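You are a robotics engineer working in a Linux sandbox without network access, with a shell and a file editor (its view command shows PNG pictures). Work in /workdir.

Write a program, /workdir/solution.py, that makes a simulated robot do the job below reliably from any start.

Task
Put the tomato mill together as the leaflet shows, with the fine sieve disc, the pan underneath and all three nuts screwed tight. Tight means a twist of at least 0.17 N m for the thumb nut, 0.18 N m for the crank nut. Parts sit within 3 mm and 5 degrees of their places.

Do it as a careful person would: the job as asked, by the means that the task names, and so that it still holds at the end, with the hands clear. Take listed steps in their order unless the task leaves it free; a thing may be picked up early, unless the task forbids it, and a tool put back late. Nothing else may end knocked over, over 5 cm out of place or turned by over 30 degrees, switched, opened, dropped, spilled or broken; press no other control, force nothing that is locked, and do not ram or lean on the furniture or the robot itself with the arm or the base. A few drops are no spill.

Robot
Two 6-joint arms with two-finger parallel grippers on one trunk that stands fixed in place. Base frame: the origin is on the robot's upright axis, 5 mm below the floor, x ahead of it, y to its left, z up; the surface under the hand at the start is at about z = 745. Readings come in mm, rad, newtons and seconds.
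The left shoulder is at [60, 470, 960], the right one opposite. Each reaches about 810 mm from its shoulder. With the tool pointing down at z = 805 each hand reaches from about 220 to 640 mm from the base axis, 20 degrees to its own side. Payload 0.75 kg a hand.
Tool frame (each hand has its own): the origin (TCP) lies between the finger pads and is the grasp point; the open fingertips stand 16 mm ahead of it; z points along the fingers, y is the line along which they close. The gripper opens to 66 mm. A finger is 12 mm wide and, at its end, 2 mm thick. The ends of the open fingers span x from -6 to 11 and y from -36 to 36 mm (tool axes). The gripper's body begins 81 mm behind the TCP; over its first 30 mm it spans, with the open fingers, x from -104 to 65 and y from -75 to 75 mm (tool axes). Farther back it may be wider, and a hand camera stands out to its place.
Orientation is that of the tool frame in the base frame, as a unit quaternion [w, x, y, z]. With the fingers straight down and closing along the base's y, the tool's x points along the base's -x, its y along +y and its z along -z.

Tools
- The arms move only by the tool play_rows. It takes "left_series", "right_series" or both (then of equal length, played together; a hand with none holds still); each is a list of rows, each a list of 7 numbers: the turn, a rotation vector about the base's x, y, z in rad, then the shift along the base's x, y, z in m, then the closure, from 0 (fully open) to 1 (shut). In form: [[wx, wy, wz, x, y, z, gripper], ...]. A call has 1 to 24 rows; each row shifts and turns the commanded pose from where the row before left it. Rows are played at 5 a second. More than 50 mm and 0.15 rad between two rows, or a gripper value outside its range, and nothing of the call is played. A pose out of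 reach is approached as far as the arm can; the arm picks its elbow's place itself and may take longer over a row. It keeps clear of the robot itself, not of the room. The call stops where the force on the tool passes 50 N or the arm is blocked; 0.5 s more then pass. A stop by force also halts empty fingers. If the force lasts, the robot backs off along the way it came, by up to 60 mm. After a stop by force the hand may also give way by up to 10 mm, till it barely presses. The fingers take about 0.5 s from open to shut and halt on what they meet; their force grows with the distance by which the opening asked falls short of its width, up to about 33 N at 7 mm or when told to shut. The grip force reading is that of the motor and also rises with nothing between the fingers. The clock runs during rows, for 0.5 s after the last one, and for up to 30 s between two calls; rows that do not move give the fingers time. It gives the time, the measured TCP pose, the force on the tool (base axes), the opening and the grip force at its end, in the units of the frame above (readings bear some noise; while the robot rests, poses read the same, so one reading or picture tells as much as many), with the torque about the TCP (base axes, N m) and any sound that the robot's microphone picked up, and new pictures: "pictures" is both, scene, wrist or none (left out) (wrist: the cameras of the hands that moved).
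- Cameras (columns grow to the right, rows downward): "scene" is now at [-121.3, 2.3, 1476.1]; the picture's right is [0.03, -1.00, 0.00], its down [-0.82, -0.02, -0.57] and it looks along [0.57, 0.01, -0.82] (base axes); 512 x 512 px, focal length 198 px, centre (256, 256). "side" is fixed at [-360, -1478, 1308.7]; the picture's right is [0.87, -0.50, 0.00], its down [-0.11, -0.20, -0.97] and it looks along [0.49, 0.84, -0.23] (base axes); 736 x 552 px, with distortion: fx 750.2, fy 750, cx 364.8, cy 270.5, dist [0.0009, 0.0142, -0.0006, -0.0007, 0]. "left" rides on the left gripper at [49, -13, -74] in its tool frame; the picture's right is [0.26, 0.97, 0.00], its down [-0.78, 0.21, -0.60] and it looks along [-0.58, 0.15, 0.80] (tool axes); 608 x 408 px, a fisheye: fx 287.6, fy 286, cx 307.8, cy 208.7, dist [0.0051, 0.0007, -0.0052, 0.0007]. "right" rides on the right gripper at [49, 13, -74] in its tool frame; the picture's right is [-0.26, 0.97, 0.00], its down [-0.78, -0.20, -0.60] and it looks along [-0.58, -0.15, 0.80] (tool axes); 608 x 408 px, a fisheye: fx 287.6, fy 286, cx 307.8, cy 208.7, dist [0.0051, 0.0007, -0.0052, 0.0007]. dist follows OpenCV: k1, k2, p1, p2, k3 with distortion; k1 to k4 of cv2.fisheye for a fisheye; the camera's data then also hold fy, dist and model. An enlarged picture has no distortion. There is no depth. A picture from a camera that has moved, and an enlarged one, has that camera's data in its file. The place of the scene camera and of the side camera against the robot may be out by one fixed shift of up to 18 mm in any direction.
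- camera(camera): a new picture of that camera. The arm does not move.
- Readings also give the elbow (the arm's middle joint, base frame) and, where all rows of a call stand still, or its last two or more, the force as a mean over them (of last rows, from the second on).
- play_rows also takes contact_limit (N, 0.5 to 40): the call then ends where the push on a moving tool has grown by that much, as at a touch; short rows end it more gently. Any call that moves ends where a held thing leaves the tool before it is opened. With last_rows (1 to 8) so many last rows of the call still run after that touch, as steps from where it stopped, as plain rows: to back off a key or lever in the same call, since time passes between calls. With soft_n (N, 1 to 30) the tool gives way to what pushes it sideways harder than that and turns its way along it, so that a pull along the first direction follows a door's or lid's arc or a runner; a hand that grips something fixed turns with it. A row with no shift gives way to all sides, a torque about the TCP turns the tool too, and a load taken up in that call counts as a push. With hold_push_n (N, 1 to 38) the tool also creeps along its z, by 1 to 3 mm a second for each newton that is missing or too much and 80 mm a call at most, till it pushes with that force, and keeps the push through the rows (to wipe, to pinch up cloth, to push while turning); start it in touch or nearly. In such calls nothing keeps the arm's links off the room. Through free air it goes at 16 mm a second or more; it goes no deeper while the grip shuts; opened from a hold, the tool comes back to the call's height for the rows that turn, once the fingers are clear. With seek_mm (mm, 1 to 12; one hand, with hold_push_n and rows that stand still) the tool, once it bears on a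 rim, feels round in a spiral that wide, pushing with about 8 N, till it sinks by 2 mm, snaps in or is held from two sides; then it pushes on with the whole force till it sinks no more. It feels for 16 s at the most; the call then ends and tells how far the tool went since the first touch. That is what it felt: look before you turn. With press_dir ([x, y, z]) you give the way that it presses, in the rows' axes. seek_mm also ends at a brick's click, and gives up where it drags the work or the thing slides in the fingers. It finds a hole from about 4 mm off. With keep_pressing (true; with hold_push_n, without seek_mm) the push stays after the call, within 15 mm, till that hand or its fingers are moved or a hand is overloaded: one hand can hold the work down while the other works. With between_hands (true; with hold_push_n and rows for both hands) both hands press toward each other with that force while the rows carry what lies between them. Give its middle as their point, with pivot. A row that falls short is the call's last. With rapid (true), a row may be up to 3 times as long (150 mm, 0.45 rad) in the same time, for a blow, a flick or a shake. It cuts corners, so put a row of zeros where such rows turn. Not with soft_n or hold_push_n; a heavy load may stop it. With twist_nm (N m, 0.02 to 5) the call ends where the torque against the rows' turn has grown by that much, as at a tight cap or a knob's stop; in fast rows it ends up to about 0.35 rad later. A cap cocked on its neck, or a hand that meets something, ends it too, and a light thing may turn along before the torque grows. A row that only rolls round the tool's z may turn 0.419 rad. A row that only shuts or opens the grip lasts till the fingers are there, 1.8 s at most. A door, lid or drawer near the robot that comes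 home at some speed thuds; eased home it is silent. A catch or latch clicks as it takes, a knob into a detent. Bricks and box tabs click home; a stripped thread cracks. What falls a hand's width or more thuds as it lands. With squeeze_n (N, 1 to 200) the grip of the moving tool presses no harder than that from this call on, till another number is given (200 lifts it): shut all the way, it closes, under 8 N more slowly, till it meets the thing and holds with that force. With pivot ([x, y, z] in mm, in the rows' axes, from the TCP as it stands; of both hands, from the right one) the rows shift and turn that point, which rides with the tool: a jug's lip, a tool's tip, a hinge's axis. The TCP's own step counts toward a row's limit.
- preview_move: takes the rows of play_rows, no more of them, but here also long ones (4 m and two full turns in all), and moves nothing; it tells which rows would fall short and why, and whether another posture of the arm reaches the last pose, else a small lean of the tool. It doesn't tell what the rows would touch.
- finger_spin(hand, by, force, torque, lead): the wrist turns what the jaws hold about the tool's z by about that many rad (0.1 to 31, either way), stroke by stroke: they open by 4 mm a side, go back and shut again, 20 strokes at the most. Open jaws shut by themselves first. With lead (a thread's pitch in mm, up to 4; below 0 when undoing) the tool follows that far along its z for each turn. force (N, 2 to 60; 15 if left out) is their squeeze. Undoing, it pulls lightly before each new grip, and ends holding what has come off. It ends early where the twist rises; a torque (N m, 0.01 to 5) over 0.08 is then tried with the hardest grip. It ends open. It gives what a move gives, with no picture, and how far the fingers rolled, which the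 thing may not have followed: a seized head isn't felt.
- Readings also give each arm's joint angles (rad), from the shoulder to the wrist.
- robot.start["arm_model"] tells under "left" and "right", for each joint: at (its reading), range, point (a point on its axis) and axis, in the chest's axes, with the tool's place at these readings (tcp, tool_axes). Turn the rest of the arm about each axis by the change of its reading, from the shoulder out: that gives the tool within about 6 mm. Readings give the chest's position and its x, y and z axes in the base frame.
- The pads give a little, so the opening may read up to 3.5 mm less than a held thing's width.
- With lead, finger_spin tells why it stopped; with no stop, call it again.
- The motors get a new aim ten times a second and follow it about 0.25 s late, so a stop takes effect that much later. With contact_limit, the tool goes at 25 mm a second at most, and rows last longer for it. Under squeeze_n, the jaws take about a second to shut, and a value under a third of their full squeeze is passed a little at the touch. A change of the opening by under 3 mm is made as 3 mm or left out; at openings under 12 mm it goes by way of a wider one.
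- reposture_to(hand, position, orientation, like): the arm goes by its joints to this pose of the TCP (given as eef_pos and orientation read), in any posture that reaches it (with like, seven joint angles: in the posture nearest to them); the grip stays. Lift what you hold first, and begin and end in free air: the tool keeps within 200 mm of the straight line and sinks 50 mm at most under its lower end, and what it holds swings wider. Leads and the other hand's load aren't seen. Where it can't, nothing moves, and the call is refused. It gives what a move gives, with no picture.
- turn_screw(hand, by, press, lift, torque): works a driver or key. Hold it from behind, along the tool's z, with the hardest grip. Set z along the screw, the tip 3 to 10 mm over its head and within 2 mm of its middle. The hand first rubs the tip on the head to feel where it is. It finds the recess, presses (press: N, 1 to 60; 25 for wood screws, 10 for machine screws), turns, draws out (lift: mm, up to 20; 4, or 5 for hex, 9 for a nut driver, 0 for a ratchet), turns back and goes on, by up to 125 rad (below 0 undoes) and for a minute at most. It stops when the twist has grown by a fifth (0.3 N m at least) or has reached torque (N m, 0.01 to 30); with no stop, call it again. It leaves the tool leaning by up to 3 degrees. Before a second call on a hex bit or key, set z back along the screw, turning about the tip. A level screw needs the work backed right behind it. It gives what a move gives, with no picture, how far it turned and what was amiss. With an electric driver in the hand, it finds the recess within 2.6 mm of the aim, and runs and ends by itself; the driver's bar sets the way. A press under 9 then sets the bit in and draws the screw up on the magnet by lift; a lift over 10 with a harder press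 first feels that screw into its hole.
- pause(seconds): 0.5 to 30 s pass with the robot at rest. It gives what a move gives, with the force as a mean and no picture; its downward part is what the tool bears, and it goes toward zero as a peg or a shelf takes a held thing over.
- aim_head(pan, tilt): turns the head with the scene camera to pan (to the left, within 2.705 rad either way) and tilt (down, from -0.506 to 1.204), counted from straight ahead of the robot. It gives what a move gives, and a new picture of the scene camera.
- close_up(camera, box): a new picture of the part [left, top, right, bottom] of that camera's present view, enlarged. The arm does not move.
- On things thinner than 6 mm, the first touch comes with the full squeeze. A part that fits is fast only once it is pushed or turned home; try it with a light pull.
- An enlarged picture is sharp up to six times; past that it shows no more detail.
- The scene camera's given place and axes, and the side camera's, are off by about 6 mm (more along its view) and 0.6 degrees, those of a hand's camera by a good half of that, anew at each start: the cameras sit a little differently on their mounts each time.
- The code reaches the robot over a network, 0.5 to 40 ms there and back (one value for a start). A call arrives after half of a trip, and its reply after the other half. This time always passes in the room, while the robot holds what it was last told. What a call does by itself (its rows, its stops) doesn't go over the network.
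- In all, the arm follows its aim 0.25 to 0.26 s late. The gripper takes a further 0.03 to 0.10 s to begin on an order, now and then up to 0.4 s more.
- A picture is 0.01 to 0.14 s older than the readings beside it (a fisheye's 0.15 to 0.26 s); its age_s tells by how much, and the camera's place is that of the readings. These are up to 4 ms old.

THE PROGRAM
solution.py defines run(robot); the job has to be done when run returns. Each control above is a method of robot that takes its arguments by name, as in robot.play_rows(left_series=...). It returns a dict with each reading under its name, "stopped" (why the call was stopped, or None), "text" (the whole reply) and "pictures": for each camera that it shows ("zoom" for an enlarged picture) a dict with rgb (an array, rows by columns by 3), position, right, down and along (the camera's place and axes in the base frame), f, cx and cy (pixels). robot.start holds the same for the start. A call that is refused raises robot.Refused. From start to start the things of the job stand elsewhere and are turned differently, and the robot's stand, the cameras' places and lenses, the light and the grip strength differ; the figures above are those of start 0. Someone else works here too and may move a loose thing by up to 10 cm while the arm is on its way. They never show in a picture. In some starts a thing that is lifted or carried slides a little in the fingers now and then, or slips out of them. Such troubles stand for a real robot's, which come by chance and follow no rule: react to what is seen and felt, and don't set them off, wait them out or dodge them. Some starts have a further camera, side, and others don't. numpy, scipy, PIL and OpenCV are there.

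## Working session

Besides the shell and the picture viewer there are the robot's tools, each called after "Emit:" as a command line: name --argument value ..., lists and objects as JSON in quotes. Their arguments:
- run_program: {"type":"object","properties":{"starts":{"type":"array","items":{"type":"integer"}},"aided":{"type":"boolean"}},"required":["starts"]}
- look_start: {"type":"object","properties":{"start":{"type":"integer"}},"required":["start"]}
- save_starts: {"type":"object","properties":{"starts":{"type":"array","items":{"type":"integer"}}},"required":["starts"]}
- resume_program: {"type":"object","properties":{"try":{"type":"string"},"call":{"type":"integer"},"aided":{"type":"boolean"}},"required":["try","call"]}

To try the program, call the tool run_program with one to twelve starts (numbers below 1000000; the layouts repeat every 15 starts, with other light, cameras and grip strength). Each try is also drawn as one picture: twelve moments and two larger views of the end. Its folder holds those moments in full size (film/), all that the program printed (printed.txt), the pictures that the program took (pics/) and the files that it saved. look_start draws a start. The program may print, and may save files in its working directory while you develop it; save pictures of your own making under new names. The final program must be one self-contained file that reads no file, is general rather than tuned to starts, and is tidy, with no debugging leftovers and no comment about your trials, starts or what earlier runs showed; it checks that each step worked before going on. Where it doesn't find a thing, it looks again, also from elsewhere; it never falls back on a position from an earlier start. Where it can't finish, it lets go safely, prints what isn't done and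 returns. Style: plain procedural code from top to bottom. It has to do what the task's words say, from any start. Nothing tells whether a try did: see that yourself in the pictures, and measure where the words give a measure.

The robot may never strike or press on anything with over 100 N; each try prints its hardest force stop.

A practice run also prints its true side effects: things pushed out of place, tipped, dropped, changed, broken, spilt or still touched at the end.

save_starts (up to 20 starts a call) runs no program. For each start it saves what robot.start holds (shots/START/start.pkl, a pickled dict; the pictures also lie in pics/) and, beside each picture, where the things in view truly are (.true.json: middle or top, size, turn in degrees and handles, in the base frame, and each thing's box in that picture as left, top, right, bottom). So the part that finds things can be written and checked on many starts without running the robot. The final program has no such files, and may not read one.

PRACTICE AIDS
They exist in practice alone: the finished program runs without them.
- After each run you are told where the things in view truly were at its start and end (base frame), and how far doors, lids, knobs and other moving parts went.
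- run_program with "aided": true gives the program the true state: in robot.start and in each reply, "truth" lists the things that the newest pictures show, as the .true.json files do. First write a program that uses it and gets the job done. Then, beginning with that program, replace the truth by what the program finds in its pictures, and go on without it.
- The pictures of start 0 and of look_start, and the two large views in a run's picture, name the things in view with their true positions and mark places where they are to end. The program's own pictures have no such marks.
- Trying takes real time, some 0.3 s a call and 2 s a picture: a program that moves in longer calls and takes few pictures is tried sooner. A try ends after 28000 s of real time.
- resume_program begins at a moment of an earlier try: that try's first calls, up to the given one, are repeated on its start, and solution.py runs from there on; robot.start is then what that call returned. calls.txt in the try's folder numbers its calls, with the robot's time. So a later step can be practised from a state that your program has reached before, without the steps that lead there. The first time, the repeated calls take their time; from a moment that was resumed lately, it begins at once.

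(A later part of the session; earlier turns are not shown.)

```bash
cd /workdir && cat src/10_arm.py src/20_camera.py
```

```text
import itertools

import cv2
import numpy as np
from scipy.optimize import least_squares
from scipy.spatial import ConvexHull
from scipy.spatial.transform import Rotation

HANDS = ('left', 'right')
CAMERAS = HANDS + ('scene',)
SIDE = {'left': 1, 'right': -1}
UP = np.array([0., 0., 1.])
LEVEL = np.eye(3)[:2]
MIDDLE = np.array([480., 0., 745.])

# The arms, in mm.
SHOULDER = {hand: np.array([60., 470. * SIDE[hand], 960.]) for hand in HANDS}
UPPER_ARM = np.array([59.55, 0., 300.])
FOREARM, WRIST = 300., 199.8

# What the program knows: the robot, its newest readings, the calibration and where the things are.
S = {}


class Trouble(Exception):
    """A step did not work out."""


# ---------------------------------------------------------------- poses (4 x 4 matrices, mm)

def shift(x, y=None, z=None):
    T = np.eye(4)
    T[:3, 3] = x if y is None else (x, y, z)
    return T


def turn(vector):
    T = np.eye(4)
    T[:3, :3] = cv2.Rodrigues(np.array(vector, float))[0]
    return T


def rx(degrees):
    return turn([np.radians(degrees), 0, 0])


def ry(degrees):
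    return turn([0, np.radians(degrees), 0])


def rz(degrees):
    return turn([0, 0, np.radians(degrees)])


def inv(T):
    return np.linalg.inv(T)


def norm(v):
    return np.linalg.norm(v, axis=-1)


def unit(v):
    return v / np.maximum(norm(v), 1e-9)[..., None]


def apply(T, points):
    return np.asarray(points, float) @ T[:3, :3].T + T[:3, 3]


def wrap(degrees, period=360):
    return (degrees + period / 2) % period - period / 2


def bearing(v):
    return np.degrees(np.arctan2(v[1], v[0]))


def yaw_of(T):
    return bearing([T[0, 0] + T[1, 1], T[1, 0] - T[0, 1]])


def heading_of(T):
    return bearing(T[:3, 2] - T[:3, 0])


def tilt_of(T):
    return np.degrees(np.arccos(np.clip(T[2, 2], -1, 1)))


def between(A, B):
    """The turn and the shift, along the base's axes, that lead from A to B."""
    return np.r_[Rotation.from_matrix(B[:3, :3] @ A[:3, :3].T).as_rotvec(), B[:3, 3] - A[:3, 3]]


def stepped(T, step):
    """T turned about its own origin and shifted, along the base's axes."""
    N = turn(step[:3]) @ T
    N[:3, 3] = T[:3, 3] + step[3:6]
    return N


def raised(T, height):
    return shift(0, 0, height) @ T


def tool_pose(point, heading, lean=0., roll=0.):
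    """The tool at a point. Its camera looks toward the heading and its fingers lean that way; then it rolls."""
    return shift(point) @ rz(heading) @ ry(-lean) @ rz(roll) @ ry(180)


# ---------------------------------------------------------------- kinematics

def forward(hand, q):
    a = np.degrees(q)
    return (shift(SHOULDER[hand]) @ rz(a[0]) @ ry(a[1]) @ shift(UPPER_ARM) @ ry(a[2]) @ shift(0, 0, FOREARM)
            @ rz(a[3]) @ ry(a[4]) @ rz(a[5]) @ shift(0, 0, WRIST))


def inverse(hand, T):
    wrist = T[:3, 3] - WRIST * T[:3, 2] - SHOULDER[hand]
    upper, crook = norm(UPPER_ARM), np.arctan2(UPPER_ARM[0], UPPER_ARM[2])
    bend = np.arccos(np.clip((wrist @ wrist - upper ** 2 - FOREARM ** 2) / (2 * upper * FOREARM), -1, 1))
    waist = np.arctan2(wrist[1], wrist[0])
    shoulder = (np.arctan2(norm(wrist[:2]), wrist[2]) - crook
                - np.arctan2(FOREARM * np.sin(bend), upper + FOREARM * np.cos(bend)))
    M = (turn([0, 0, waist]) @ turn([0, shoulder + bend + crook, 0])).T @ T
    return np.array([waist, shoulder, bend + crook, np.arctan2(M[1, 2], M[0, 2]),
                     np.arccos(np.clip(M[2, 2], -1, 1)), np.arctan2(M[2, 1], -M[2, 0])])


def true_pose(hand, q):
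    """Where the tool truly is when the joints read q."""
    return S['base'][hand] @ forward(hand, q + S['offsets'][hand])


def joints_for(hand, T):
    """What the joints read when the tool truly is at T."""
    return inverse(hand, inv(S['base'][hand]) @ T) - S['offsets'][hand]


def reachable(hand, T):
    q = joints_for(hand, T)
    return q[1] < 1.17 and 0.5 < q[2] < 2.9 and abs(q[3]) < 2 and 0.35 < q[4] < 2.12 and abs(q[5]) < 3


def strain(hand, T):
    """How far the elbow is straighter than is good for fine moves, in rad."""
    return max(0.9 - joints_for(hand, T)[2], 0)


def slack(q):
    """How far the command leads each joint while it turns backward and forward, from weight and friction."""
    load = 1.3 * np.cos(q[1]) + 6.6 * np.sin(q[1]) + 3.9 * np.sin(q[1] + q[2])
    return np.array([[-1.5, -3 - 3.7 * load, -16, -3, -4, -3], [1.5, -2, -3, 3, 4, 3]]) / 1000


def read_pose(hand):
    w, x, y, z = S['now'][hand + '_orientation']
    return shift(S['now'][hand + '_eef_pos']) @ turn(Rotation.from_quat([x, y, z, w]).as_rotvec())


def joints(hand):
    return inverse(hand, read_pose(hand))


def tool(hand):
    return true_pose(hand, joints(hand))


def gap(hand):
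    return S['now'][hand + '_finger_gap']


def bears_down(hand):
    """Whether the hand pushes on something below it, by more than the joints' friction makes out."""
    return S['now'][hand + '_ft_force'][2] > 7


# ---------------------------------------------------------------- moving

def send(hand, rows, **options):
    try:
        S['now'] = S['robot'].play_rows(**{hand + '_series': rows}, **options)
    except S['robot'].Refused as refusal:
        raise Trouble('the %s arm refused to move: %s' % (hand, refusal))
    return S['now']['stopped'] or 'out of reach' * ('out of reach' in S['now']['text'])


def play(hand, aims, rest=0, **options):
    """Commands a series of joint angles, a row or more each, and notes how far the joints stay behind.
    A stretched arm's shoulder goes slowly, or its effort would read as a force on the tool."""
    last = forward(hand, joints(hand) + S['lag'][hand])
    rows = []
    for q in aims:
        pose, before = forward(hand, q), inverse(hand, last)
        step = between(last, pose)
        effort = abs(q[1] - before[1]) / max(min(q[2], before[2]) ** 3, 0.6) * min(1 + S['stops'] / 2, 3)
        count = int(max(norm(step[:3]) / 0.148, norm(step[3:]) / 49, effort / 0.018)) + 1
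        rows += [np.r_[step[:3] / count, step[3:] / count / 1000, S['closure'][hand]].tolist()] * count
        last = pose
    rows += [[0.] * 6 + [S['closure'][hand]]] * rest
    for first in range(0, len(rows), 24):
        stopped = send(hand, rows[first:first + 24], **options)
        if stopped:
            S['lag'][hand] = slack(joints(hand)).mean(0)
            S['stops'] += 'force' in stopped
            raise Trouble('the %s arm stopped: %s' % (hand, stopped))
    S['lag'][hand] = inverse(hand, last) - joints(hand)


def move(hand, *poses, speed=30., rest=0, straight=True, touching=False):
    """Goes through the poses at so many mm a row, in straight lines or by its joints, leading each by its slack."""
    last = tool(hand)
    path = [joints(hand)]
    for pose in poses:
        step, start = between(last, pose), path[-1]
        change = joints_for(hand, pose) - start
        angle = norm(step[:3]) if straight else abs(change).max()
        count = int(max(norm(step[3:]) / speed, angle / min(0.125, speed / 120))) + 1
        shares = list(np.arange(1, count + 1) / count)
        if norm(step[3:]) / count > 10:
            shares[-1:] = [1 - 0.4 / count, 1 - 0.1 / count, 1]
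        path += [joints_for(hand, stepped(last, step * k)) if straight else start + change * k for k in shares]
        last = pose
    lead, aims = S['lag'][hand], []
    for before, q in zip(path, path[1:]):
        lead = np.clip(lead + (q - before) * [1, 6, 2, 1, 1, 1], *slack(q))
        aims.append(q + lead)
    play(hand, aims, rest)
    if not touching:
        S['lag'][hand] += 0.6 * (np.clip(S['lag'][hand], *slack(path[-1])) - S['lag'][hand])


def relax(hand):
    """Takes the push off what the hand touches."""
    q = joints(hand)
    play(hand, [q + slack(q).mean(0)])


def eased(hand, T, axis=None):
    """The pose, leaned about an axis or away from the shoulder, as little as brings it within easy reach."""
    axis = np.cross(unit((T[:3, 3] - SHOULDER[hand]) * [1, 1, 0]), UP) if axis is None else axis
    poses = [stepped(T, np.r_[axis * np.radians(lean), 0, 0, 0]) for lean in sorted(range(-70, 70, 2), key=abs)]
    poses = [pose for pose in poses if reachable(hand, pose)]
    if not poses:
        raise Trouble('the %s arm cannot reach there' % hand)
    return min(poses, key=lambda pose: max(strain(hand, pose), 0.1))


def travel(hand, goal, height, speed=35.):
    """Goes up to a height over the table, across, and down to the goal."""
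    start, end = (eased(hand, raised(T, max(S['table'] + height - T[2, 3], 0))) for T in (tool(hand), goal))
    if start[2, 3] > tool(hand)[2, 3] + 3:
        move(hand, start, speed=speed)
    move(hand, end, speed=speed, straight=False)
    if end[2, 3] > goal[2, 3]:
        move(hand, goal, speed=speed)


def jacobian(hand, point):
    here = tool(hand) @ shift(point)
    return np.array([between(here, true_pose(hand, joints(hand) + 1e-4 * e) @ shift(point)) / 1e-4
                     for e in np.eye(6)]).T


def correction(J, error, weights):
    """The change of the joints that takes an error out. The shoulder sticks, so the others make it."""
    return np.linalg.lstsq(J * weights[:, None] * [1, 0, 1, 1, 1, 1], error * weights, rcond=1e-9)[0]


def nudge(hand, change):
    """Turns the joints by a little, keeping any push."""
    q, lag = joints(hand), S['lag'][hand]
    back, ahead = slack(q)
    lead = np.clip(lag + change * [1, 3, 1, 1, 1, 1], np.minimum(back, lag), np.maximum(ahead, lag))
    play(hand, [q + change + lead])


def settle(hand, goal, within=0.7, height=1.2, tilt=0.8, point=(0, 0, 0), tries=7):
    """Trims the tool onto the goal."""
    weights = 1 / np.r_[np.radians([tilt, tilt, tilt / 2]), within, within, height]
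    for attempt in range(tries):
        error = between(tool(hand) @ shift(point), goal @ shift(point))
        if max(norm(part) for part in np.split(error * weights, [3, 5])) < 1:
            break
        J = jacobian(hand, point)
        change = correction(J, error, weights)
        if norm((error - J @ change) * weights) > 0.8 and attempt < tries - 2:
            move(hand, goal, speed=3)
        else:
            nudge(hand, 0.7 * change)


def roll(hand, angle, step=0.41, **options):
    """Rolls the wrist alone, to an angle; tells whether it got there."""
    aim = joints(hand) + S['lag'][hand]
    count = int(abs(angle - aim[5]) / step) + 1
    row = np.r_[forward(hand, aim)[:3, 2] * (angle - aim[5]) / count, 0, 0, 0, S['closure'][hand]].tolist()
    stopped = any(send(hand, [row] * min(count - first, 24), **options) for first in range(0, count, 24))
    S['lag'][hand] = slack(aim).mean(0) if stopped else np.r_[aim[:5], angle] - joints(hand)
    return not stopped


def jaws(hand, opening, squeeze=200):
    """Opens the fingers to so many mm, or shuts them at 0."""
    S['closure'][hand] = float(np.clip(1 - opening / 66, 0, 1))
    play(hand, [], rest=2, squeeze_n=squeeze)
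    return gap(hand)


# ---------------------------------------------------------------- cameras

def given_place(picture):
    axes = np.c_[picture['right'], picture['down'], picture['along']]
    return shift(picture['position']) @ turn(Rotation.from_matrix(axes).as_rotvec())


def camera_place(camera, given):
    """Where a camera truly is, from where it is said to be."""
    if camera == 'scene':
        return S['base'][camera] @ given
    mount = S['mount'][camera]
    return true_pose(camera, inverse(camera, given @ inv(mount))) @ mount @ S['askew'][camera]


def snap(camera, box):
    picture = S['robot'].close_up(camera=camera, box=[int(round(v)) for v in box])['pictures']['zoom']
    given = given_place(picture)
    return {'camera': camera, 'rgb': np.ascontiguousarray(picture['rgb'], np.uint8), 'f': picture['f'],
            'centre': np.array([picture['cx'], picture['cy']]) - 0.5,
            'given': given, 'place': camera_place(camera, given),
            'hands': [(tool(hand), gap(hand)) for hand in HANDS]}


def look(camera, point, radius):
    """An enlarged picture of what lies within the radius round a point."""
    lens = S['lens'][camera]
    given = given_place(lens) if camera == 'scene' else read_pose(camera) @ S['mount'][camera]
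    x, y, z = apply(inv(camera_place(camera, given)), point)
    if camera == 'scene':
        middle, half = np.array([x, y]) / z, radius / z
    else:
        middle, half = unit(np.array([x, y])) * np.arctan2(np.hypot(x, y), z), np.arctan(radius / norm([x, y, z]))
    size = np.array(lens['rgb'].shape[1::-1])
    half = np.clip(half * lens['f'], size[0] / 12, size[1] / 2 - 4)
    middle = np.clip(middle * lens['f'] + [lens['cx'], lens['cy']], half, size - half)
    return snap(camera, np.r_[middle - half, middle + half])


def scene_tiles():
    lens = S['lens']['scene']
    size = 2 * round(lens['f'] / 4)
    corners = [np.round([lens['cx'] + i * size, lens['cy'] + j * size]) for j in (-1, 0) for i in (-1.5, -0.5, 0.5)]
    return [snap('scene', np.r_[corner, corner + size]) for corner in corners]


def survey():
    """One large picture of the whole table, from enlarged pictures of the scene camera."""
    tiles = scene_tiles()
    return dict(tiles[0], rgb=np.vstack([np.hstack([tile['rgb'] for tile in row]) for row in (tiles[:3], tiles[3:])]))


def project(view, points):
    local = (points - view['place'][:3, 3]) @ view['place'][:3, :3]
    return local[..., :2] / np.maximum(local[..., 2:], 1.) * view['f'] + view['centre']


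def rays(view, pixels):
    flat = (np.atleast_2d(pixels) - view['centre']) / view['f']
    return unit(np.c_[flat, np.ones(len(flat))]) @ view['place'][:3, :3].T


# ---------------------------------------------------------------- calibration

def parked(hand):
    return tool_pose([300, 480 * SIDE[hand], 1060], 0)


def matched_spots(views):
    """Pairs of pictures, with the pixels at which both show the same spots."""
    sift = cv2.SIFT_create(1800, contrastThreshold=0.008, enable_precise_upscale=True)
    found, pairs = [], []
    for view in views:
        dark = (cv2.GaussianBlur(view['rgb'].max(2), (0, 0), 2) < 75).astype(np.uint8)
        robot = cv2.dilate(cv2.erode(dark, np.ones((15, 15))), np.ones((31, 31)))
        keys, marks = sift.detectAndCompute(cv2.cvtColor(view['rgb'], cv2.COLOR_RGB2GRAY), 1 - robot)
        if len(keys) > 20:
            found.append((view, np.array([key.pt for key in keys]), np.sqrt(marks / marks.sum(1, keepdims=True))))
    for index, (a, pixels_a, marks_a) in enumerate(found):
        for b, pixels_b, marks_b in found[:index]:
            if a['camera'] == b['camera'] == 'scene':
                continue
            alike = marks_a @ marks_b.T
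            own, partner = np.arange(len(alike)), alike.argmax(1)
            best, mutual = alike.max(1), alike.argmax(0)[partner] == own
            alike[own, partner] = 0
            clear = mutual & (1 - best < 0.6 * (1 - alike.max(1)))
            if clear.sum() < 16:
                continue
            at_a, at_b = pixels_a[clear], pixels_b[partner[clear]]
            agree = cv2.findEssentialMat((at_a - a['centre']) / a['f'], (at_b - b['centre']) / b['f'], np.eye(3),
                                         cv2.RANSAC, 0.999, 0.004)[1]
            if agree is not None and agree.sum() >= 14:
                pairs.append((a, b, at_a[agree.ravel() > 0], at_b[agree.ravel() > 0]))
    return pairs


def table_plane(pairs):
    """The lowest level that many matched spots lie on, as its slopes and its height in the middle of the work."""
    spots = []
    for a, b, at_a, at_b in pairs:
        ray_a, ray_b = rays(a, at_a), rays(b, at_b)
        across = np.cross(ray_a, ray_b)
        reach = (np.cross(b['place'][:3, 3] - a['place'][:3, 3], ray_b) * across).sum(1) / (norm(across) ** 2 + 1e-12)
        spots += list((a['place'][:3, 3] + reach[:, None] * ray_a)[norm(across) > 0.25])
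    spots = np.array(spots)
    spots = spots[(norm(spots[:, :2] - MIDDLE[:2]) < 600) & (abs(spots[:, 2] - MIDDLE[2]) < 40)]
    terms = np.c_[spots[:, :2] - MIDDLE[:2], np.ones(len(spots))]
    _, cell, crowd = np.unique(spots[:, :2] // 30, axis=0, return_inverse=True, return_counts=True)
    weights = 1 / (crowd[cell.ravel()] + 2)
    slopes = np.linspace(-0.012, 0.012, 13)
    planes = np.array([(a, b, z) for a in slopes for b in slopes for z in np.arange(-30, 30) + MIDDLE[2]])
    scores = [weights @ (np.exp(-0.5 * above ** 2) - 3. * (abs(above + 10) < 3))
              for above in (spots[:, 2] - terms @ plane for plane in planes)]
    plane = planes[np.argmax(scores)]
    for _ in range(5):
        near = np.sqrt(weights) * np.exp(-0.15 * (spots[:, 2] - terms @ plane) ** 2)
        plane = np.linalg.lstsq(terms * near[:, None], spots[:, 2] * near, rcond=None)[0]
    return plane


def solve_calibration(views):
    """Finds how the arms stand, their joints' offsets and the cameras' seats that make all pictures agree."""
    pairs = matched_spots(views)
    for camera in CAMERAS:
        if sum(len(at) for a, b, at, _ in pairs if camera in (a['camera'], b['camera'])) < 150:
            raise Trouble('the %s camera shows too little to calibrate by' % camera)
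    pivots = (MIDDLE, MIDDLE, S['lens']['scene']['position'])
    spread = np.r_[[0.015, 0.015, 0.02, 12, 12, 12] * 3, [1e-6, 0.01, 0.015, 0.05, 0.05, 0.05] * 2,
                   [0.006, 0.006, 0.006, 3, 3, 6] * 2]

    def misses(x):
        values = (x * spread).reshape(7, 6)
        S['base'] = {camera: stepped(shift(pivot), step) @ inv(shift(pivot))
                     for camera, pivot, step in zip(CAMERAS, pivots, values)}
        S['offsets'] = dict(zip(HANDS, values[3:]))
        S['askew'] = {hand: stepped(np.eye(4), step) for hand, step in zip(HANDS, values[5:])}
        for view in views:
            view['place'] = camera_place(view['camera'], view['given'])
        out = [np.repeat(x / 3, 16)]
        for hand in HANDS:
            usual = tool_pose([400, 250 * SIDE[hand], 850], 0)
            out.append(np.repeat((true_pose(hand, inverse(hand, usual)) - usual)[:3, 3] / 8, 16))
        for a, b, at_a, at_b in pairs:
            base = unit(a['place'][:3, 3] - b['place'][:3, 3])
            ray_a, ray_b = rays(a, at_a), rays(b, at_b)
            across_a, across_b = np.cross(base, ray_a), np.cross(base, ray_b)
            out.append((across_a * ray_b).sum(1) / np.hypot(norm(across_a), norm(across_b)) / 0.001)
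        return np.concatenate(out)

    x = least_squares(misses, np.zeros(len(spread)), loss='soft_l1', f_scale=3, max_nfev=8).x
    x = least_squares(misses, x, loss='cauchy', max_nfev=12).x
    if np.median(abs(misses(x))) > 1.5:
        raise Trouble('the pictures do not agree on a calibration')
    rise_x, rise_y, S['table'] = table_plane(pairs)
    for camera in CAMERAS:
        S['base'][camera] = shift(MIDDLE) @ turn([-rise_y, rise_x, 0]) @ shift(-MIDDLE) @ S['base'][camera]
    print('  calib', len(pairs), np.degrees([rise_x, rise_y]), S['table'])  # DEV


def calibration_views(hand, drift):
    """Pictures of the work from postures that move every joint."""
    views = []
    for x, y, z, heading, lean, roll in (
            (330, 400, 1000, -25, 10, 0), (440, 400, 940, -25, 0, -55), (480, 300, 960, -25, 20, -80),
            (470, 220, 990, -30, 20, 50), (400, 300, 930, 20, 0, 0), (330, 250, 900, -35, 15, 25),
            (300, 120, 930, -70, 15, 80), (290, 30, 970, -55, 0, 30), (350, 130, 1000, -20, 25, -25),
            (400, 230, 1020, -50, -10, 0)):
        side = SIDE[hand]
        move(hand, tool_pose([x - drift, y * side, z + drift], heading * side, lean, roll * side), speed=40, rest=3)
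        views.append(snap(hand, [104, 4, 504, 404]))
    move(hand, parked(hand), speed=45)
    return views


def calibrate(robot):
    S.update(robot=robot, now=robot.start, lens=dict(robot.start['pictures']), closure=dict.fromkeys(HANDS, 0.),
             base=dict.fromkeys(CAMERAS, np.eye(4)), offsets=dict.fromkeys(HANDS, np.zeros(6)),
             askew=dict.fromkeys(HANDS, np.eye(4)))
    S['lag'] = {hand: slack(joints(hand)).mean(0) for hand in HANDS}
    S['mount'] = {hand: inv(read_pose(hand)) @ given_place(S['lens'][hand]) for hand in HANDS}
    for hand in HANDS:
        move(hand, parked(hand), speed=45)
    S['lens']['scene'] = robot.aim_head(pan=0., tilt=0.85)['pictures']['scene']
    views = []
    for drift in (0, 15, 30):
        views += calibration_views('left', drift) + calibration_views('right', drift)
        try:
            solve_calibration(views + scene_tiles())
            return views
        except Trouble as trouble:
            print(trouble)
    raise Trouble('the arms and cameras could not be calibrated')
```

```bash
cd /workdir && (sed -n 1p /tmp/e.py; sed -n '16,$p' /tmp/e.py) | sed "s/sub('70_steps.py',\"lambda: raised/sub('80_run.py',\"lambda: raised/; s/sub('70_steps.py',\"lambda: on_part('crank', 22)/sub('80_run.py',\"lambda: on_part('crank', 22)/" > /tmp/e2.py && head -3 /tmp/e2.py && python3 /tmp/e2.py && cat src/30_shapes.py src/31_parts.py src/40_see.py src/50_find.py
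```

```text
exec(open('/workdir/dev/ed.py').read())
sub('80_run.py',"lambda: raised(on_part('rotor', 75), -41 * S['scale'])","lambda: on_part('rotor', 75, -41)")
sub('80_run.py',"lambda: on_part('crank', 22), lambda: on_part('crank', 11.7)","lambda: on_part('crank', 6, 15.5), lambda: on_part('crank', 6, 5.5)")
# ---------------------------------------------------------------- shapes
# A shape is a list of edges, of round sides (their outline depends on the view) and of solids that hide edges.

def path(points, spacing=1.5):
    points = np.array(points, float)
    along = np.r_[0, np.cumsum(norm(np.diff(points, axis=0)))]
    count = int(np.clip(along[-1] / spacing, 2, 3 * np.sqrt(along[-1]) + 20))
    stops = np.array([np.interp(np.linspace(0, along[-1], 2 * count + 1), along, axis) for axis in points.T]).T
    return [('edge', stops[1::2], unit(np.diff(stops[::2], axis=0)))]


def circle(r, z, x=0., y=0., start=0., end=360., count=120):
    a = np.radians(np.linspace(start, end, count + 1))
    return np.c_[x + r * np.cos(a), y + r * np.sin(a), z + 0 * a]


def ring(r, z, x=0., y=0.):
    return path(circle(r, z, x, y), min(1.5, r / 3))


def oblong(x0, x1, y0, y1, z):
    corners = [(x0, y0, z), (x1, y0, z), (x1, y1, z), (x0, y1, z)]
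    return sum((path([corners[k - 1], corners[k]]) for k in range(4)), [])


def rounded(edges, radius):
    """Rounded edges, given by their middle lines, and the solid that they enclose."""
    ball = radius * unit(np.array([v for v in itertools.product((-1, 0, 1), repeat=3) if any(v)], float))
    spots = np.vstack([at[np.linspace(0, len(at) - 1, 16).astype(int)] for _, at, _ in edges])
    return ([('bead', at, (along, way * radius)) for _, at, along in edges for way in (-1, 1)]
            + solid(*(spots[:, None] + ball)))


def solid(*points):
    hull = ConvexHull(np.vstack(points))
    return [('solid', np.unique(hull.equations.round(5), axis=0), hull.points[hull.vertices])]


def block(x0, x1, y0, y1, z0, z1):
    return solid([(x, y, z) for x in (x0, x1) for y in (y0, y1) for z in (z0, z1)])


def box(x0, x1, y0, y1, z0, z1):
    posts = sum((path([(x, y, z0), (x, y, z1)]) for x in (x0, x1) for y in (y0, y1)), [])
    return oblong(x0, x1, y0, y1, z0) + oblong(x0, x1, y0, y1, z1) + posts + block(x0, x1, y0, y1, z0, z1)


def side(r0, z0, r1, z1, x=0., y=0.):
    count = int(np.clip((z1 - z0) / 1.5, 2, 20))
    share = (np.arange(count) + 0.5) / count
    return [('side', np.c_[x + 0 * share, y + 0 * share, z0 + (z1 - z0) * share],
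             (r0 + (r1 - r0) * share, (r1 - r0) / (z1 - z0)))]


def rod(r, z0, z1, x=0., y=0.):
    return side(r, z0, r, z1, x, y) + solid(circle(r, z0, x, y, count=24), circle(r, z1, x, y, count=24))


def drum(r, z0, z1, x=0., y=0.):
    return rod(r, z0, z1, x, y) + ring(r, z0, x, y) + ring(r, z1, x, y)


def wall(r0, z0, r1, z1, thickness):
    rims = ((r0, z0), (r0 - thickness, z0), (r1, z1), (r1 - thickness, z1))
    return sum((solid(*[circle(r, z, 0, 0, a, a + 20, 2) for r, z in rims]) for a in range(0, 360, 20)),
               side(r0, z0, r1, z1))


def blade(r, start, end, z0, z1):
    rim = circle(r, np.linspace(z0, z1, 15), 0, 0, start, end, 14)
    root = rim * [0.22, 0.22, 1]
    shape = path(rim) + path([root[0], rim[0]]) + path([root[-1], rim[-1]])
    for k in range(14):
        top = np.r_[rim[k:k + 2], root[k:k + 2]]
        shape += solid(top, top - 1.5 * UP)
    return shape


# Each thing stands on its origin, with x pointing away from its front; sizes are scaled to what is seen.
STUD = 87.35
SHAPES = {
    'frame': box(-66, 66, -85, 85, 1.3, 6.6) + ring(51.8, 9) + ring(55.3, 70.6) + ring(44.2, 71.8)
    + wall(55.3, 70.6, 55.3, 89, 3.5) + wall(55.3, 89, 75, 145.6, 3.7) + ring(75, 145.6) + ring(71.3, 145.6)
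    + sum((rod(4.3, 8, 95, 33.1 * i, 74 * j) for i in (-1, 1) for j in (-1, 1)), [])
    + sum((box(-12, 12, 75 * j, 100.5 * j, 138.2, 145) + rod(2.8, 145, 163.4, 0, STUD * j)
           + ring(2.2, 164.4, 0, STUD * j) for j in (-1, 1)), []),
    'pan': wall(48.3, 2.5, 51.6, 41, 2) + ring(51.9, 42.7) + ring(48.3, 2.4) + ring(47, 2)
    + box(-126, -53, -8.15, 8.15, 32.25, 38.7) + solid(circle(48, 0, count=18), circle(48, 2, count=18)),
    'disc': rod(50.8, 0, 2) + ring(50.8, 1.6) + drum(8.55, 2, 17.2) + ring(5, 17.2),
    'rotor': drum(10.4, 13.7, 32.6) + rod(5.67, 32.6, 78) + ring(5.67, 78) + box(-3.25, 3.25, -3.25, 3.25, 79, 89.6)
    + rod(2.75, 89.6, 99) + ring(2.2, 100) + blade(46.4, -89, 190, 0.8, 28.8),
    'spring': rod(8.85, 1.5, 31) + ring(8.85, 31) + ring(7.05, 31) + ring(8.85, 1.5),
    'bar': box(-12.25, 12.25, -100.6, 100.6, 0.3, 7.4) + ring(6.3, 7.4) + ring(3.55, 7.4, 0, STUD)
    + ring(3.55, 7.4, 0, -STUD),
    'thumb nut': drum(11.8, 3.7, 13.2) + ring(3.1, 13.2) + drum(6, 0, 3.7) + ring(3.1, 0),
    'crank': rod(10.1, 1, 10.7) + rounded(ring(9.1, 1) + ring(9.1, 10.7), 1) + oblong(-3.55, 3.55, -3.55, 3.55, 11.7)
    + rounded(oblong(-64.5, 0, -5.1, 5.1, 1) + oblong(-64.5, 0, -5.1, 5.1, 3.4), 1)
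    + side(7, 5, 10.4, 11.5, -58.2) + rod(10.4, 11.5, 34, -58.2) + rounded(ring(6.8, 34.1, -58.2), 3.6),
    'crank nut': drum(12.35, 0, 14.3) + ring(10.45, 16.2) + ring(3.1, 0),
    'tip': rod(2.8, -10, -1) + ring(2.2, 0),
}
TEXTURES = {'spring': sum((ring(8.9, z) for z in (9, 16, 23)), [])}
ROUND = ('disc', 'spring', 'thumb nut', 'crank nut')

# The ranges of log(red / green), of log(green / blue) and of the strength of a thing's pattern.
LOOKS = {'grey': ([-0.2, -0.2, 0], [0.3, 0.35, 9]), 'frame': ([0.3, -0.3, 0], [1.3, 0.7, 9]),
         'crank': ([-0.1, -0.1, 0], [0.4, 0.7, 9]), 'thumb nut': ([0, 0.45, 0], [0.7, 2.5, 9]),
         'spring': ([-0.2, -0.2, 0.27], [0.3, 0.35, 9])}


# ---------------------------------------------------------------- fitting shapes to pictures

FINGER = solid([(x, y, 16) for x in (-3, 7.5) for y in (0, 2)], [(-9, 3.5, -62), (13, 3.5, -62)],
               [(x, y, z) for x in (-22, 25) for y in (19, 38) for z in (-45, -81)])
PALM = block(-35, 35, -75, 75, -200, -81)
PLATFORM = block(-300, 0, -700, 700, 0, 55)


def sized(T):
    return T @ np.diag([S['scale']] * 3 + [1])


def corners(name, T):
    return apply(sized(T), np.vstack([points for kind, _, points in SHAPES[name] if kind == 'solid']))


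def middle_of(name, T):
    return (corners(name, T).max(0) + corners(name, T).min(0)) / 2


def hidden(points, eye, shape, T, margin):
    """Which of the points the shape hides from the eye."""
    points, eye = apply(inv(T), points), apply(inv(T), eye)
    out = np.zeros(len(points), bool)
    for kind, planes, _ in shape:
        if kind == 'solid':
            start = points @ planes[:, :3].T + planes[:, 3] - margin
            slope = (eye - points) @ planes[:, :3].T
            cross = -start / np.where(abs(slope) < 1e-9, 1e-9, slope)
            out |= np.where(slope < 0, cross, 0).max(1, initial=0) < np.where(slope >= 0, cross, 1).min(1, initial=1)
    return out


def outline(view, shape, T, others=()):
    """The points and directions, in the shape's own frame, of the edges that a picture should show."""
    eye = view['place'][:3, 3]
    points, directions = [], []
    for kind, at, more in shape:
        if kind == 'edge':
            points.append(at)
            directions.append(more)
        elif kind == 'bead':
            along, radius = more
            points.append(at + radius * unit(np.cross(along, apply(inv(sized(T)), eye) - at)))
            directions.append(along)
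        elif kind == 'side':
            radius, slope = more
            toward = apply(inv(sized(T)), eye) - at[0]
            cosine = (radius[0] + slope * toward[2]) / max(norm(toward[:2]), 1e-6)
            for way in (-1, 1) if abs(cosine) < 1 else ():
                outward = rz(bearing(toward) + way * np.degrees(np.arccos(cosine)))[:3, 0]
                points.append(at + radius[:, None] * outward)
                directions.append(np.tile(unit(UP + slope * outward), (len(at), 1)))
    points, directions = np.vstack(points), np.vstack(directions)
    world = apply(sized(T), points)
    blocked = hidden(world, eye, shape, sized(T), -0.15)
    for other, place in others:
        blocked |= hidden(world, eye, other, sized(place), -0.15)
    for place, opening in view['hands']:
        blocked |= hidden(world, eye, PALM, place, 0)
        for way in (-1, 1):
            blocked |= hidden(world, eye, FINGER, place @ np.diag([1, way, 1, 1]) @ shift(0, opening / 2, 0), 0.3)
    return points[~blocked], directions[~blocked]


def shown(view, pixels):
    return ((pixels > 4) & (pixels < np.subtract(view['rgb'].shape[1::-1], 5))).all(-1)


def in_picture(view, T, points, directions):
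    """The pixels of edge points, the edges' normals there, and which of them lie inside the picture."""
    pixels = project(view, apply(sized(T), points))
    along = project(view, apply(sized(T), points + 0.1 * directions)) - pixels
    return pixels, unit(along[:, ::-1] * [1, -1]), shown(view, pixels)


def pixels_per_mm(view, point):
    return view['f'] / max(apply(inv(view['place']), point)[2], 10.)


def sample(image, pixels):
    flat = pixels.reshape(-1, pixels.shape[-2], 2).astype(np.float32)
    return cv2.remap(image, flat, None, cv2.INTER_LINEAR).reshape(pixels.shape[:-1] + image.shape[2:])


def slopes(view):
    """The picture's colour gradient as its products xx, xy and yy."""
    if 'slopes' not in view:
        tones = cv2.GaussianBlur(np.log(view['rgb'].astype(np.float32) + 30), (0, 0), 1.1)
        tones = 2.5 * tones - 1.5 * tones.mean(2, keepdims=True)
        gx, gy = cv2.Sobel(tones, -1, 1, 0) / 8, cv2.Sobel(tones, -1, 0, 1) / 8
        view['slopes'] = np.dstack([(gx * gx).mean(2), (gx * gy).mean(2), (gy * gy).mean(2)])
    return view['slopes']


def edge_field(view, blur):
    """The doubled direction of the nearest edge at each pixel, of length 1 where the edge is plain."""
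    blur = 1.2 ** round(np.log(blur) / np.log(1.2))
    key = ('field', blur)
    if key not in view:
        xx, xy, yy = cv2.GaussianBlur(slopes(view), (0, 0), blur).transpose(2, 0, 1)
        view[key] = np.dstack([xx - yy, 2 * xy]) / (xx + yy + np.float32(0.0005 / np.hypot(1, blur)))[..., None]
    return view[key]


def agreement(views, shape, T, offsets, step, others=()):
    """How well a shape's edges agree with the pictures, for each offset from a pose, and how many are in view."""
    total, count, in_view = np.zeros(len(offsets), np.float32), 0, 0
    for view in views:
        points, directions = outline(view, shape, T, others)
        _, normals, inside = in_picture(view, T, points, directions)
        use = np.nonzero(inside)[0][::1 + inside.sum() // (250 if len(offsets) < 2000 else 140)]
        if len(use) >= 12:
            local = apply(inv(view['place']) @ sized(T), points[use]).T.astype(np.float32)
            x, y, z = (np.add.outer(*pair) for pair in zip((offsets @ view['place'][:3, :3]).T.astype(np.float32), local))
            zoom, (cx, cy), (nx, ny) = np.float32(view['f']) / z, np.float32(view['centre']), normals[use].T
            field = edge_field(view, max(0.4 * step * pixels_per_mm(view, T[:3, 3]), 0.6))
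            field = cv2.remap(field, x * zoom + cx, y * zoom + cy, cv2.INTER_LINEAR)
            total += field.reshape(len(offsets), -1) @ np.float32(np.c_[nx * nx - ny * ny, 2 * nx * ny]).ravel()
            count, in_view = count + len(use), in_view + inside.sum()
    return total / max(count, 1), in_view


def lattice(reach, step):
    spots = np.arange(-reach, reach + step / 2, step)
    return np.dstack(np.meshgrid(spots, spots)).reshape(-1, 2)


def scan(views, shape, poses, reach, step, others=(), axes=LEVEL):
    """Slides a shape from each of the poses along two axes; gives the best score and its pose."""
    offsets = lattice(reach, step) @ axes
    scores = np.array([agreement(views, shape, T, offsets, step, others)[0] for T in poses])
    pose, offset = np.unravel_index(scores.argmax(), scores.shape)
    return scores.max(), shift(offsets[offset]) @ poses[pose]


def turned(T, angles):
    return [T @ rz(angle) for angle in angles]


def nearest_edges(view, pixels, normals, reach):
    """How far along each normal the likeliest edge lies, in pixels, and how plain it is."""
    steps = np.arange(-np.ceil(2 * reach), np.ceil(2 * reach) + 0.1)
    xx, xy, yy = sample(slopes(view), pixels[:, None] + steps[:, None] * normals[:, None]).transpose(2, 0, 1)
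    nx, ny = normals.T[:, :, None]
    across = np.sqrt(np.maximum((xx - yy) * (nx * nx - ny * ny) + 4 * xy * nx * ny, 0))
    left, middle, right = across[:, :-2], across[:, 1:-1], across[:, 2:]
    plain = np.where((middle >= left) & (middle > right), middle ** 2 / (middle ** 2 + 0.02 ** 2), 0)
    pick = np.arange(len(pixels)), (plain * middle ** 0.3 * np.exp(-0.5 * (steps[1:-1] / reach) ** 2)).argmax(1)
    fraction = (right - left)[pick] / np.maximum(2 * (2 * middle - left - right)[pick], 1e-9)
    return steps[1:-1][pick[1]] + np.clip(fraction, -0.5, 0.5), plain[pick]


def fit(views, shape, T, spread, others=(), reach=1.5, expected=None, growth=1e-9):
    """Fits a shape's edges to pictures. The spread tells how far it may turn (degrees) and shift (mm) from
    the expected pose, along its own axes; with growth, the common scale of all things is fitted too.
    Gives the share of its edges that were found, and its pose."""
    expected = T if expected is None else expected
    spread = np.r_[np.radians(spread[:3]), spread[3:], growth]
    nudges = [stepped(np.eye(4), 1e-4 * e) for e in np.eye(6)] + [np.diag([1.0001] * 3 + [1])]
    found = 0
    for index, width in enumerate(np.geomspace(reach, 0.2, 7)):
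        if index in (0, 3):
            outlines = [outline(view, shape, T, others) for view in views]
        rows, misses, hits = [np.diag(1 / spread)], [-np.r_[between(np.eye(4), inv(expected) @ T), 0] / spread], []
        for view, (points, directions) in zip(views, outlines):
            pixels, normals, inside = in_picture(view, T, points, directions)
            if inside.sum() < 6:
                continue
            points, pixels, normals = points[inside], pixels[inside], normals[inside]
            zoom = pixels_per_mm(view, apply(sized(T), points.mean(0)))
            window = max(width * zoom, 1.5)
            miss, plain = nearest_edges(view, pixels, normals, window)
            J = np.array([((project(view, apply(sized(T @ nudge), points)) - pixels) * normals).sum(1) / 1e-4
                          for nudge in nudges]).T
            weight = np.sqrt(plain / (1 + (miss / (0.7 * window)) ** 2)) / max(0.5 * zoom, 1.5)
            rows.append(J * weight[:, None])
            misses.append(miss * weight)
            hits.append(np.sqrt(plain) * (abs(miss) < max(0.35 * zoom, 1.2)))
        if sum(map(len, hits)) < 12:
            return 0., T
        step = np.linalg.lstsq(np.vstack(rows), np.concatenate(misses), rcond=None)[0]
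        T = T @ stepped(np.eye(4), step)
        S['scale'] *= 1 + step[6]
        found = np.concatenate(hits).mean()
    return found, T


def looks_amiss(view, name, T):
    """How far the colour and the pattern at a thing's place are from that thing's."""
    points = np.vstack([(corners + corners.mean(0)) / 2 for kind, _, corners in SHAPES[name] if kind == 'solid'])
    pixels = project(view, apply(sized(T), points))
    red, green, blue = np.log(sample(view['rgb'], pixels) + 10.).mean(0)
    pattern = np.median(np.sqrt(sample(slopes(view), pixels)[:, ::2].sum(1))) * pixels_per_mm(view, T[:3, 3])
    looks = np.array([red - green, green - blue, 4 * pattern])
    S['looks'] = looks  # DEV
    return norm(looks - np.clip(looks, *LOOKS.get(name, LOOKS['grey'])))


def hone(views, name, T, reach, angle):
    """Closes in on a thing that may lie any way, by ever smaller turns and shifts. Gives what fit gives."""
    shape, others = SHAPES[name] + TEXTURES.get(name, []), in_the_way(name)
    for share in (1, 0.8, 0.6, 0.4, 0.25, 0.15):
        middle = middle_of(name, T)
        sight = unit(middle - views[0]['place'][:3, 3])
        turns = np.radians(angle * share) * np.r_[[[0, 0, 0]], np.eye(3), -np.eye(3)]
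        depths = np.linspace(-reach, reach, 7 if share == 1 else 3) * share ** 2 if len(views) > 1 else [0]
        poses = [shift(middle + sight * depth) @ turn(vector) @ shift(-middle) @ T for vector in turns for depth in depths]
        T = scan(views, shape, poses, reach * share / 2, reach * share / 6, others)[1]
    return fit(views, SHAPES[name], T, [4, 4, 4, 3, 3, 3], others)


def sightings(view, name, attitudes, places, reach, step):
    """The likeliest poses of a thing near the given places, each with its score, the best first.
    An attitude that shows few edges counts for less, as these may agree by chance."""
    shape, offsets, rough = SHAPES[name] + TEXTURES.get(name, []), lattice(reach, step) @ LEVEL, []
    for place in places:
        if shown(view, project(view, place[:3, 3] + offsets)).mean() > 0.2:
            scores, counts = zip(*[agreement([view], shape, place @ T, offsets, step) for T in attitudes])
            weights = np.minimum(np.divide(counts, 0.8 * max(counts) + 1), 1) ** 0.6
            scores = weights[:, None] * scores
            best = scores.max(0).reshape(round(2 * reach / step) + 1, -1)
            for peak in np.flatnonzero((best == cv2.dilate(best, np.ones((9, 9)))) & (best > 0.05)):
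                k = scores[:, peak].argmax()
                rough.append((best.flat[peak], shift(offsets[peak]) @ place @ attitudes[k], weights[k]))
    rough = sorted(rough, key=lambda seen: -seen[0])[:60]
    out = []
    for _, T, weight in sorted(rough, key=lambda seen: looks_amiss(view, name, seen[1]) - seen[0])[:6]:
        if tilt_of(T) > 1:
            found, T = hone([view], name, T, 4 * step, 10)
        else:
            T = scan([view], shape, turned(T, [0] if name in ROUND else range(-6, 7, 2)), step, step / 3)[1]
            found, T = fit([view], SHAPES[name], T, [0.01, 0.01, 3, 5, 5, 0.01])
        if all(norm(T[:3, 3] - other[:3, 3]) > 15 for _, other in out):
            out.append((weight * (found + scan([view], shape, [T], 0, 1)[0]) / 2 - looks_amiss(view, name, T), T))
    return sorted(out, key=lambda seen: -seen[0])


# ---------------------------------------------------------------- finding things

# How high over the table each thing is laid out, how fine the search for it is, and the least score that counts.
BOARD = 9.6
SEARCH = {'frame': (0, 5, 0.2), 'pan': (BOARD, 4, 0.58), 'disc': (BOARD, 3, 0.5), 'rotor': (13.6, 3, 0.48),
          'spring': (BOARD, 2, 0.42), 'bar': (19, 3, 0.7), 'thumb nut': (BOARD, 2, 0.65),
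          'crank': (BOARD, 2.5, 0.55), 'crank nut': (BOARD, 2, 0.65)}

# How a part that has fallen may lie, other than upright: its tilt, and its turn about its own axis.
FALLEN = {'pan': [(7, spin) for spin in range(0, 360, 90)], 'disc': [(14, 0)], 'bar': [(20, 0), (8, 90)],
          'rotor': [(tilt, spin) for tilt in (22, 118) for spin in range(0, 360, 24)], 'spring': [(90, 0)],
          'thumb nut': [(90, 0)], 'crank': [(90, 90), (90, -90)], 'crank nut': [(90, 0)]}


def is_coarse(view, T):
    """Whether a sieve disc has large holes: then its pattern outlasts a blur."""
    spots = np.dstack(np.meshgrid(np.arange(-45, 45, 0.5), np.arange(-45, 45, 0.5), [2.]))
    tones = np.log(sample(view['rgb'], project(view, apply(sized(T), spots))).mean(2) + 10)
    pattern = cv2.GaussianBlur(tones, (0, 0), 3) - cv2.GaussianBlur(tones, (0, 0), 6)
    return np.median(abs(pattern[abs(norm(spots) - 29) < 11])) > 0.05


def standing(name, yaws):
    """The poses in which a thing is laid out, over the table's level."""
    return turned(shift(0, 0, SEARCH[name][0] * S['scale']), [0] if name in ROUND else yaws)


def resting(name, attitude):
    """A thing in some attitude, set on the level with its middle over the origin."""
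    return shift(*-middle_of(name, attitude)[:2], -corners(name, attitude)[:, 2].min()) @ attitude


def above_table(name, T):
    return raised(T, max(S['table'] - corners(name, T)[:, 2].min(), 0))


def fallen(name):
    return [raised(resting(name, rz(direction) @ ry(tilt) @ rz(spin)), BOARD / 2)
            for tilt, spin in FALLEN[name] for direction in range(0, 360, 15)]


def search(view, name, attitudes, near=(MIDDLE,), radius=650):
    """Looks for a thing within a radius round some points; gives its likely poses, with scores."""
    step = SEARCH[name][1]
    reach = step * round(min(24 * step, norm(view['place'][:3, 3] - near[-1]) / 10, 72) / step)
    places = [shift(x, y, S['table']) for x in np.arange(190 + reach, 800, 2 * reach)
              for y in np.arange(-600, 660, 2 * reach) if norm(np.array(near)[:, :2] - [x, y]).min() < radius + reach]
    seen = sightings(view, name, attitudes, places, reach, step)
    print('  search', name, [(round(float(score), 2), T[:2, 3].astype(int).tolist(), int(tilt_of(T))) for score, T in seen[:3]])  # DEV
    return [(score, T) for score, T in seen if not (name == 'disc' and is_coarse(view, T))]


def likeliest(name, seen, count):
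    return [T for score, T in sorted(seen, key=lambda sighting: -sighting[0])[:count] if score > SEARCH[name][2]]


def lookouts(hand):
    """Pictures of the table: first the scene camera's, then a hand camera's from several places."""
    park(hand)
    yield survey()
    for x, y in ((470, 280), (440, 120), (280, 260), (500, 440)):
        jaws(hand, 66)
        travel(hand, tool_pose([x, y * SIDE[hand], S['table'] + OVER_ALL], -25 * SIDE[hand], -8), OVER_ALL)
        play(hand, [], rest=2)
        yield snap(hand, [104, 4, 504, 404])


def inspect(hand, name, T, view):
    """Looks closely, from two sides, at what seems to be a part. Gives what fit gives."""
    middle, views = middle_of(name, T), []
    above = eased(hand, tool_pose(middle + 30 * UP, bearing(middle - SHOULDER[hand])))
    for angle in (50, -50):
        pose = shift(middle - above[:3, 3]) @ above @ rz(angle)
        approach(hand, pose, next((way for way in range(100, 240, 20) if clear(pose @ shift(0, 0, 25 - way), 76)), 240))
        views.append(look_at(hand, name, T, 25))
    guesses = [hone([view] + views, name, T, 15, 14)[1]]
    guesses += [guesses[0] @ shift(0, 0, 16) @ rx(180)] * ('nut' in name)
    found, T = max((hone(views, name, guess, 6, 6) for guess in guesses), key=lambda fitted: fitted[0])
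    print('  inspect', name, [v['id'] for v in views], round(found, 2), round(looks_amiss(views[0], name, T), 2), ps(T), round(tilt_of(T)))  # DEV
    return found - looks_amiss(views[0], name, T), T


def find(hand, name):
    """Where a loose part was seen last; once that place was tried, where and how it lies now."""
    if S['loose'].get(name):
        return S['loose'][name].pop(0)
    rejected = []
    for view in lookouts(hand):
        for attitudes, least in ((standing(name, range(0, 360, 10)), 1), (fallen(name), 0.7)):
            seen = search(view, name, attitudes, np.array([480, 250 * SIDE[hand], S['table']]), 330)
            for score, T in seen[:3]:
                if score > least * SEARCH[name][2] and all(norm((T - other).ravel()) > 3 for other in rejected):
                    rejected.append(T)
                    found, T = inspect(hand, name, T, view)
                    if found > 0.55:
                        return T
    raise Trouble('the %s is not to be seen' % name)


def take_stock(views):
    """Finds the mill, the size of things by it, and the parts."""
    for view in lookouts('right'):
        for T in likeliest('frame', search(view, 'frame', standing('frame', range(-32, 33, 8))), 2):
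            S['scale'] = 1.02
            for pictures, reach in (([view], 5), ([view], 3), ([view] + views, 2), ([view] + views, 1)):
                found, T = fit(pictures, SHAPES['frame'], T, [0.01, 0.01, 3, 5, 5, 2], reach=reach, growth=0.05)
            print('  mill', round(found, 2), ps(T), S['scale'])  # DEV
            if found < 0.45:
                continue
            S['mill'], S['table'] = T, T[2, 3]
            for name in ('pan', 'disc', 'bar'):
                S['loose'][name] = likeliest(name, search(view, name, standing(name, range(-16, 17, 8))), 1)
            for bar in S['loose']['bar']:
                for name in ('rotor', 'spring', 'thumb nut', 'crank', 'crank nut'):
                    seen = search(view, name, standing(name, range(-16, 17, 8)), [bar[:3, 3]], 160)
                    S['loose'][name] = likeliest(name, seen, 1 + (name == 'thumb nut'))
            return
    raise Trouble('the mill is not to be seen')
```

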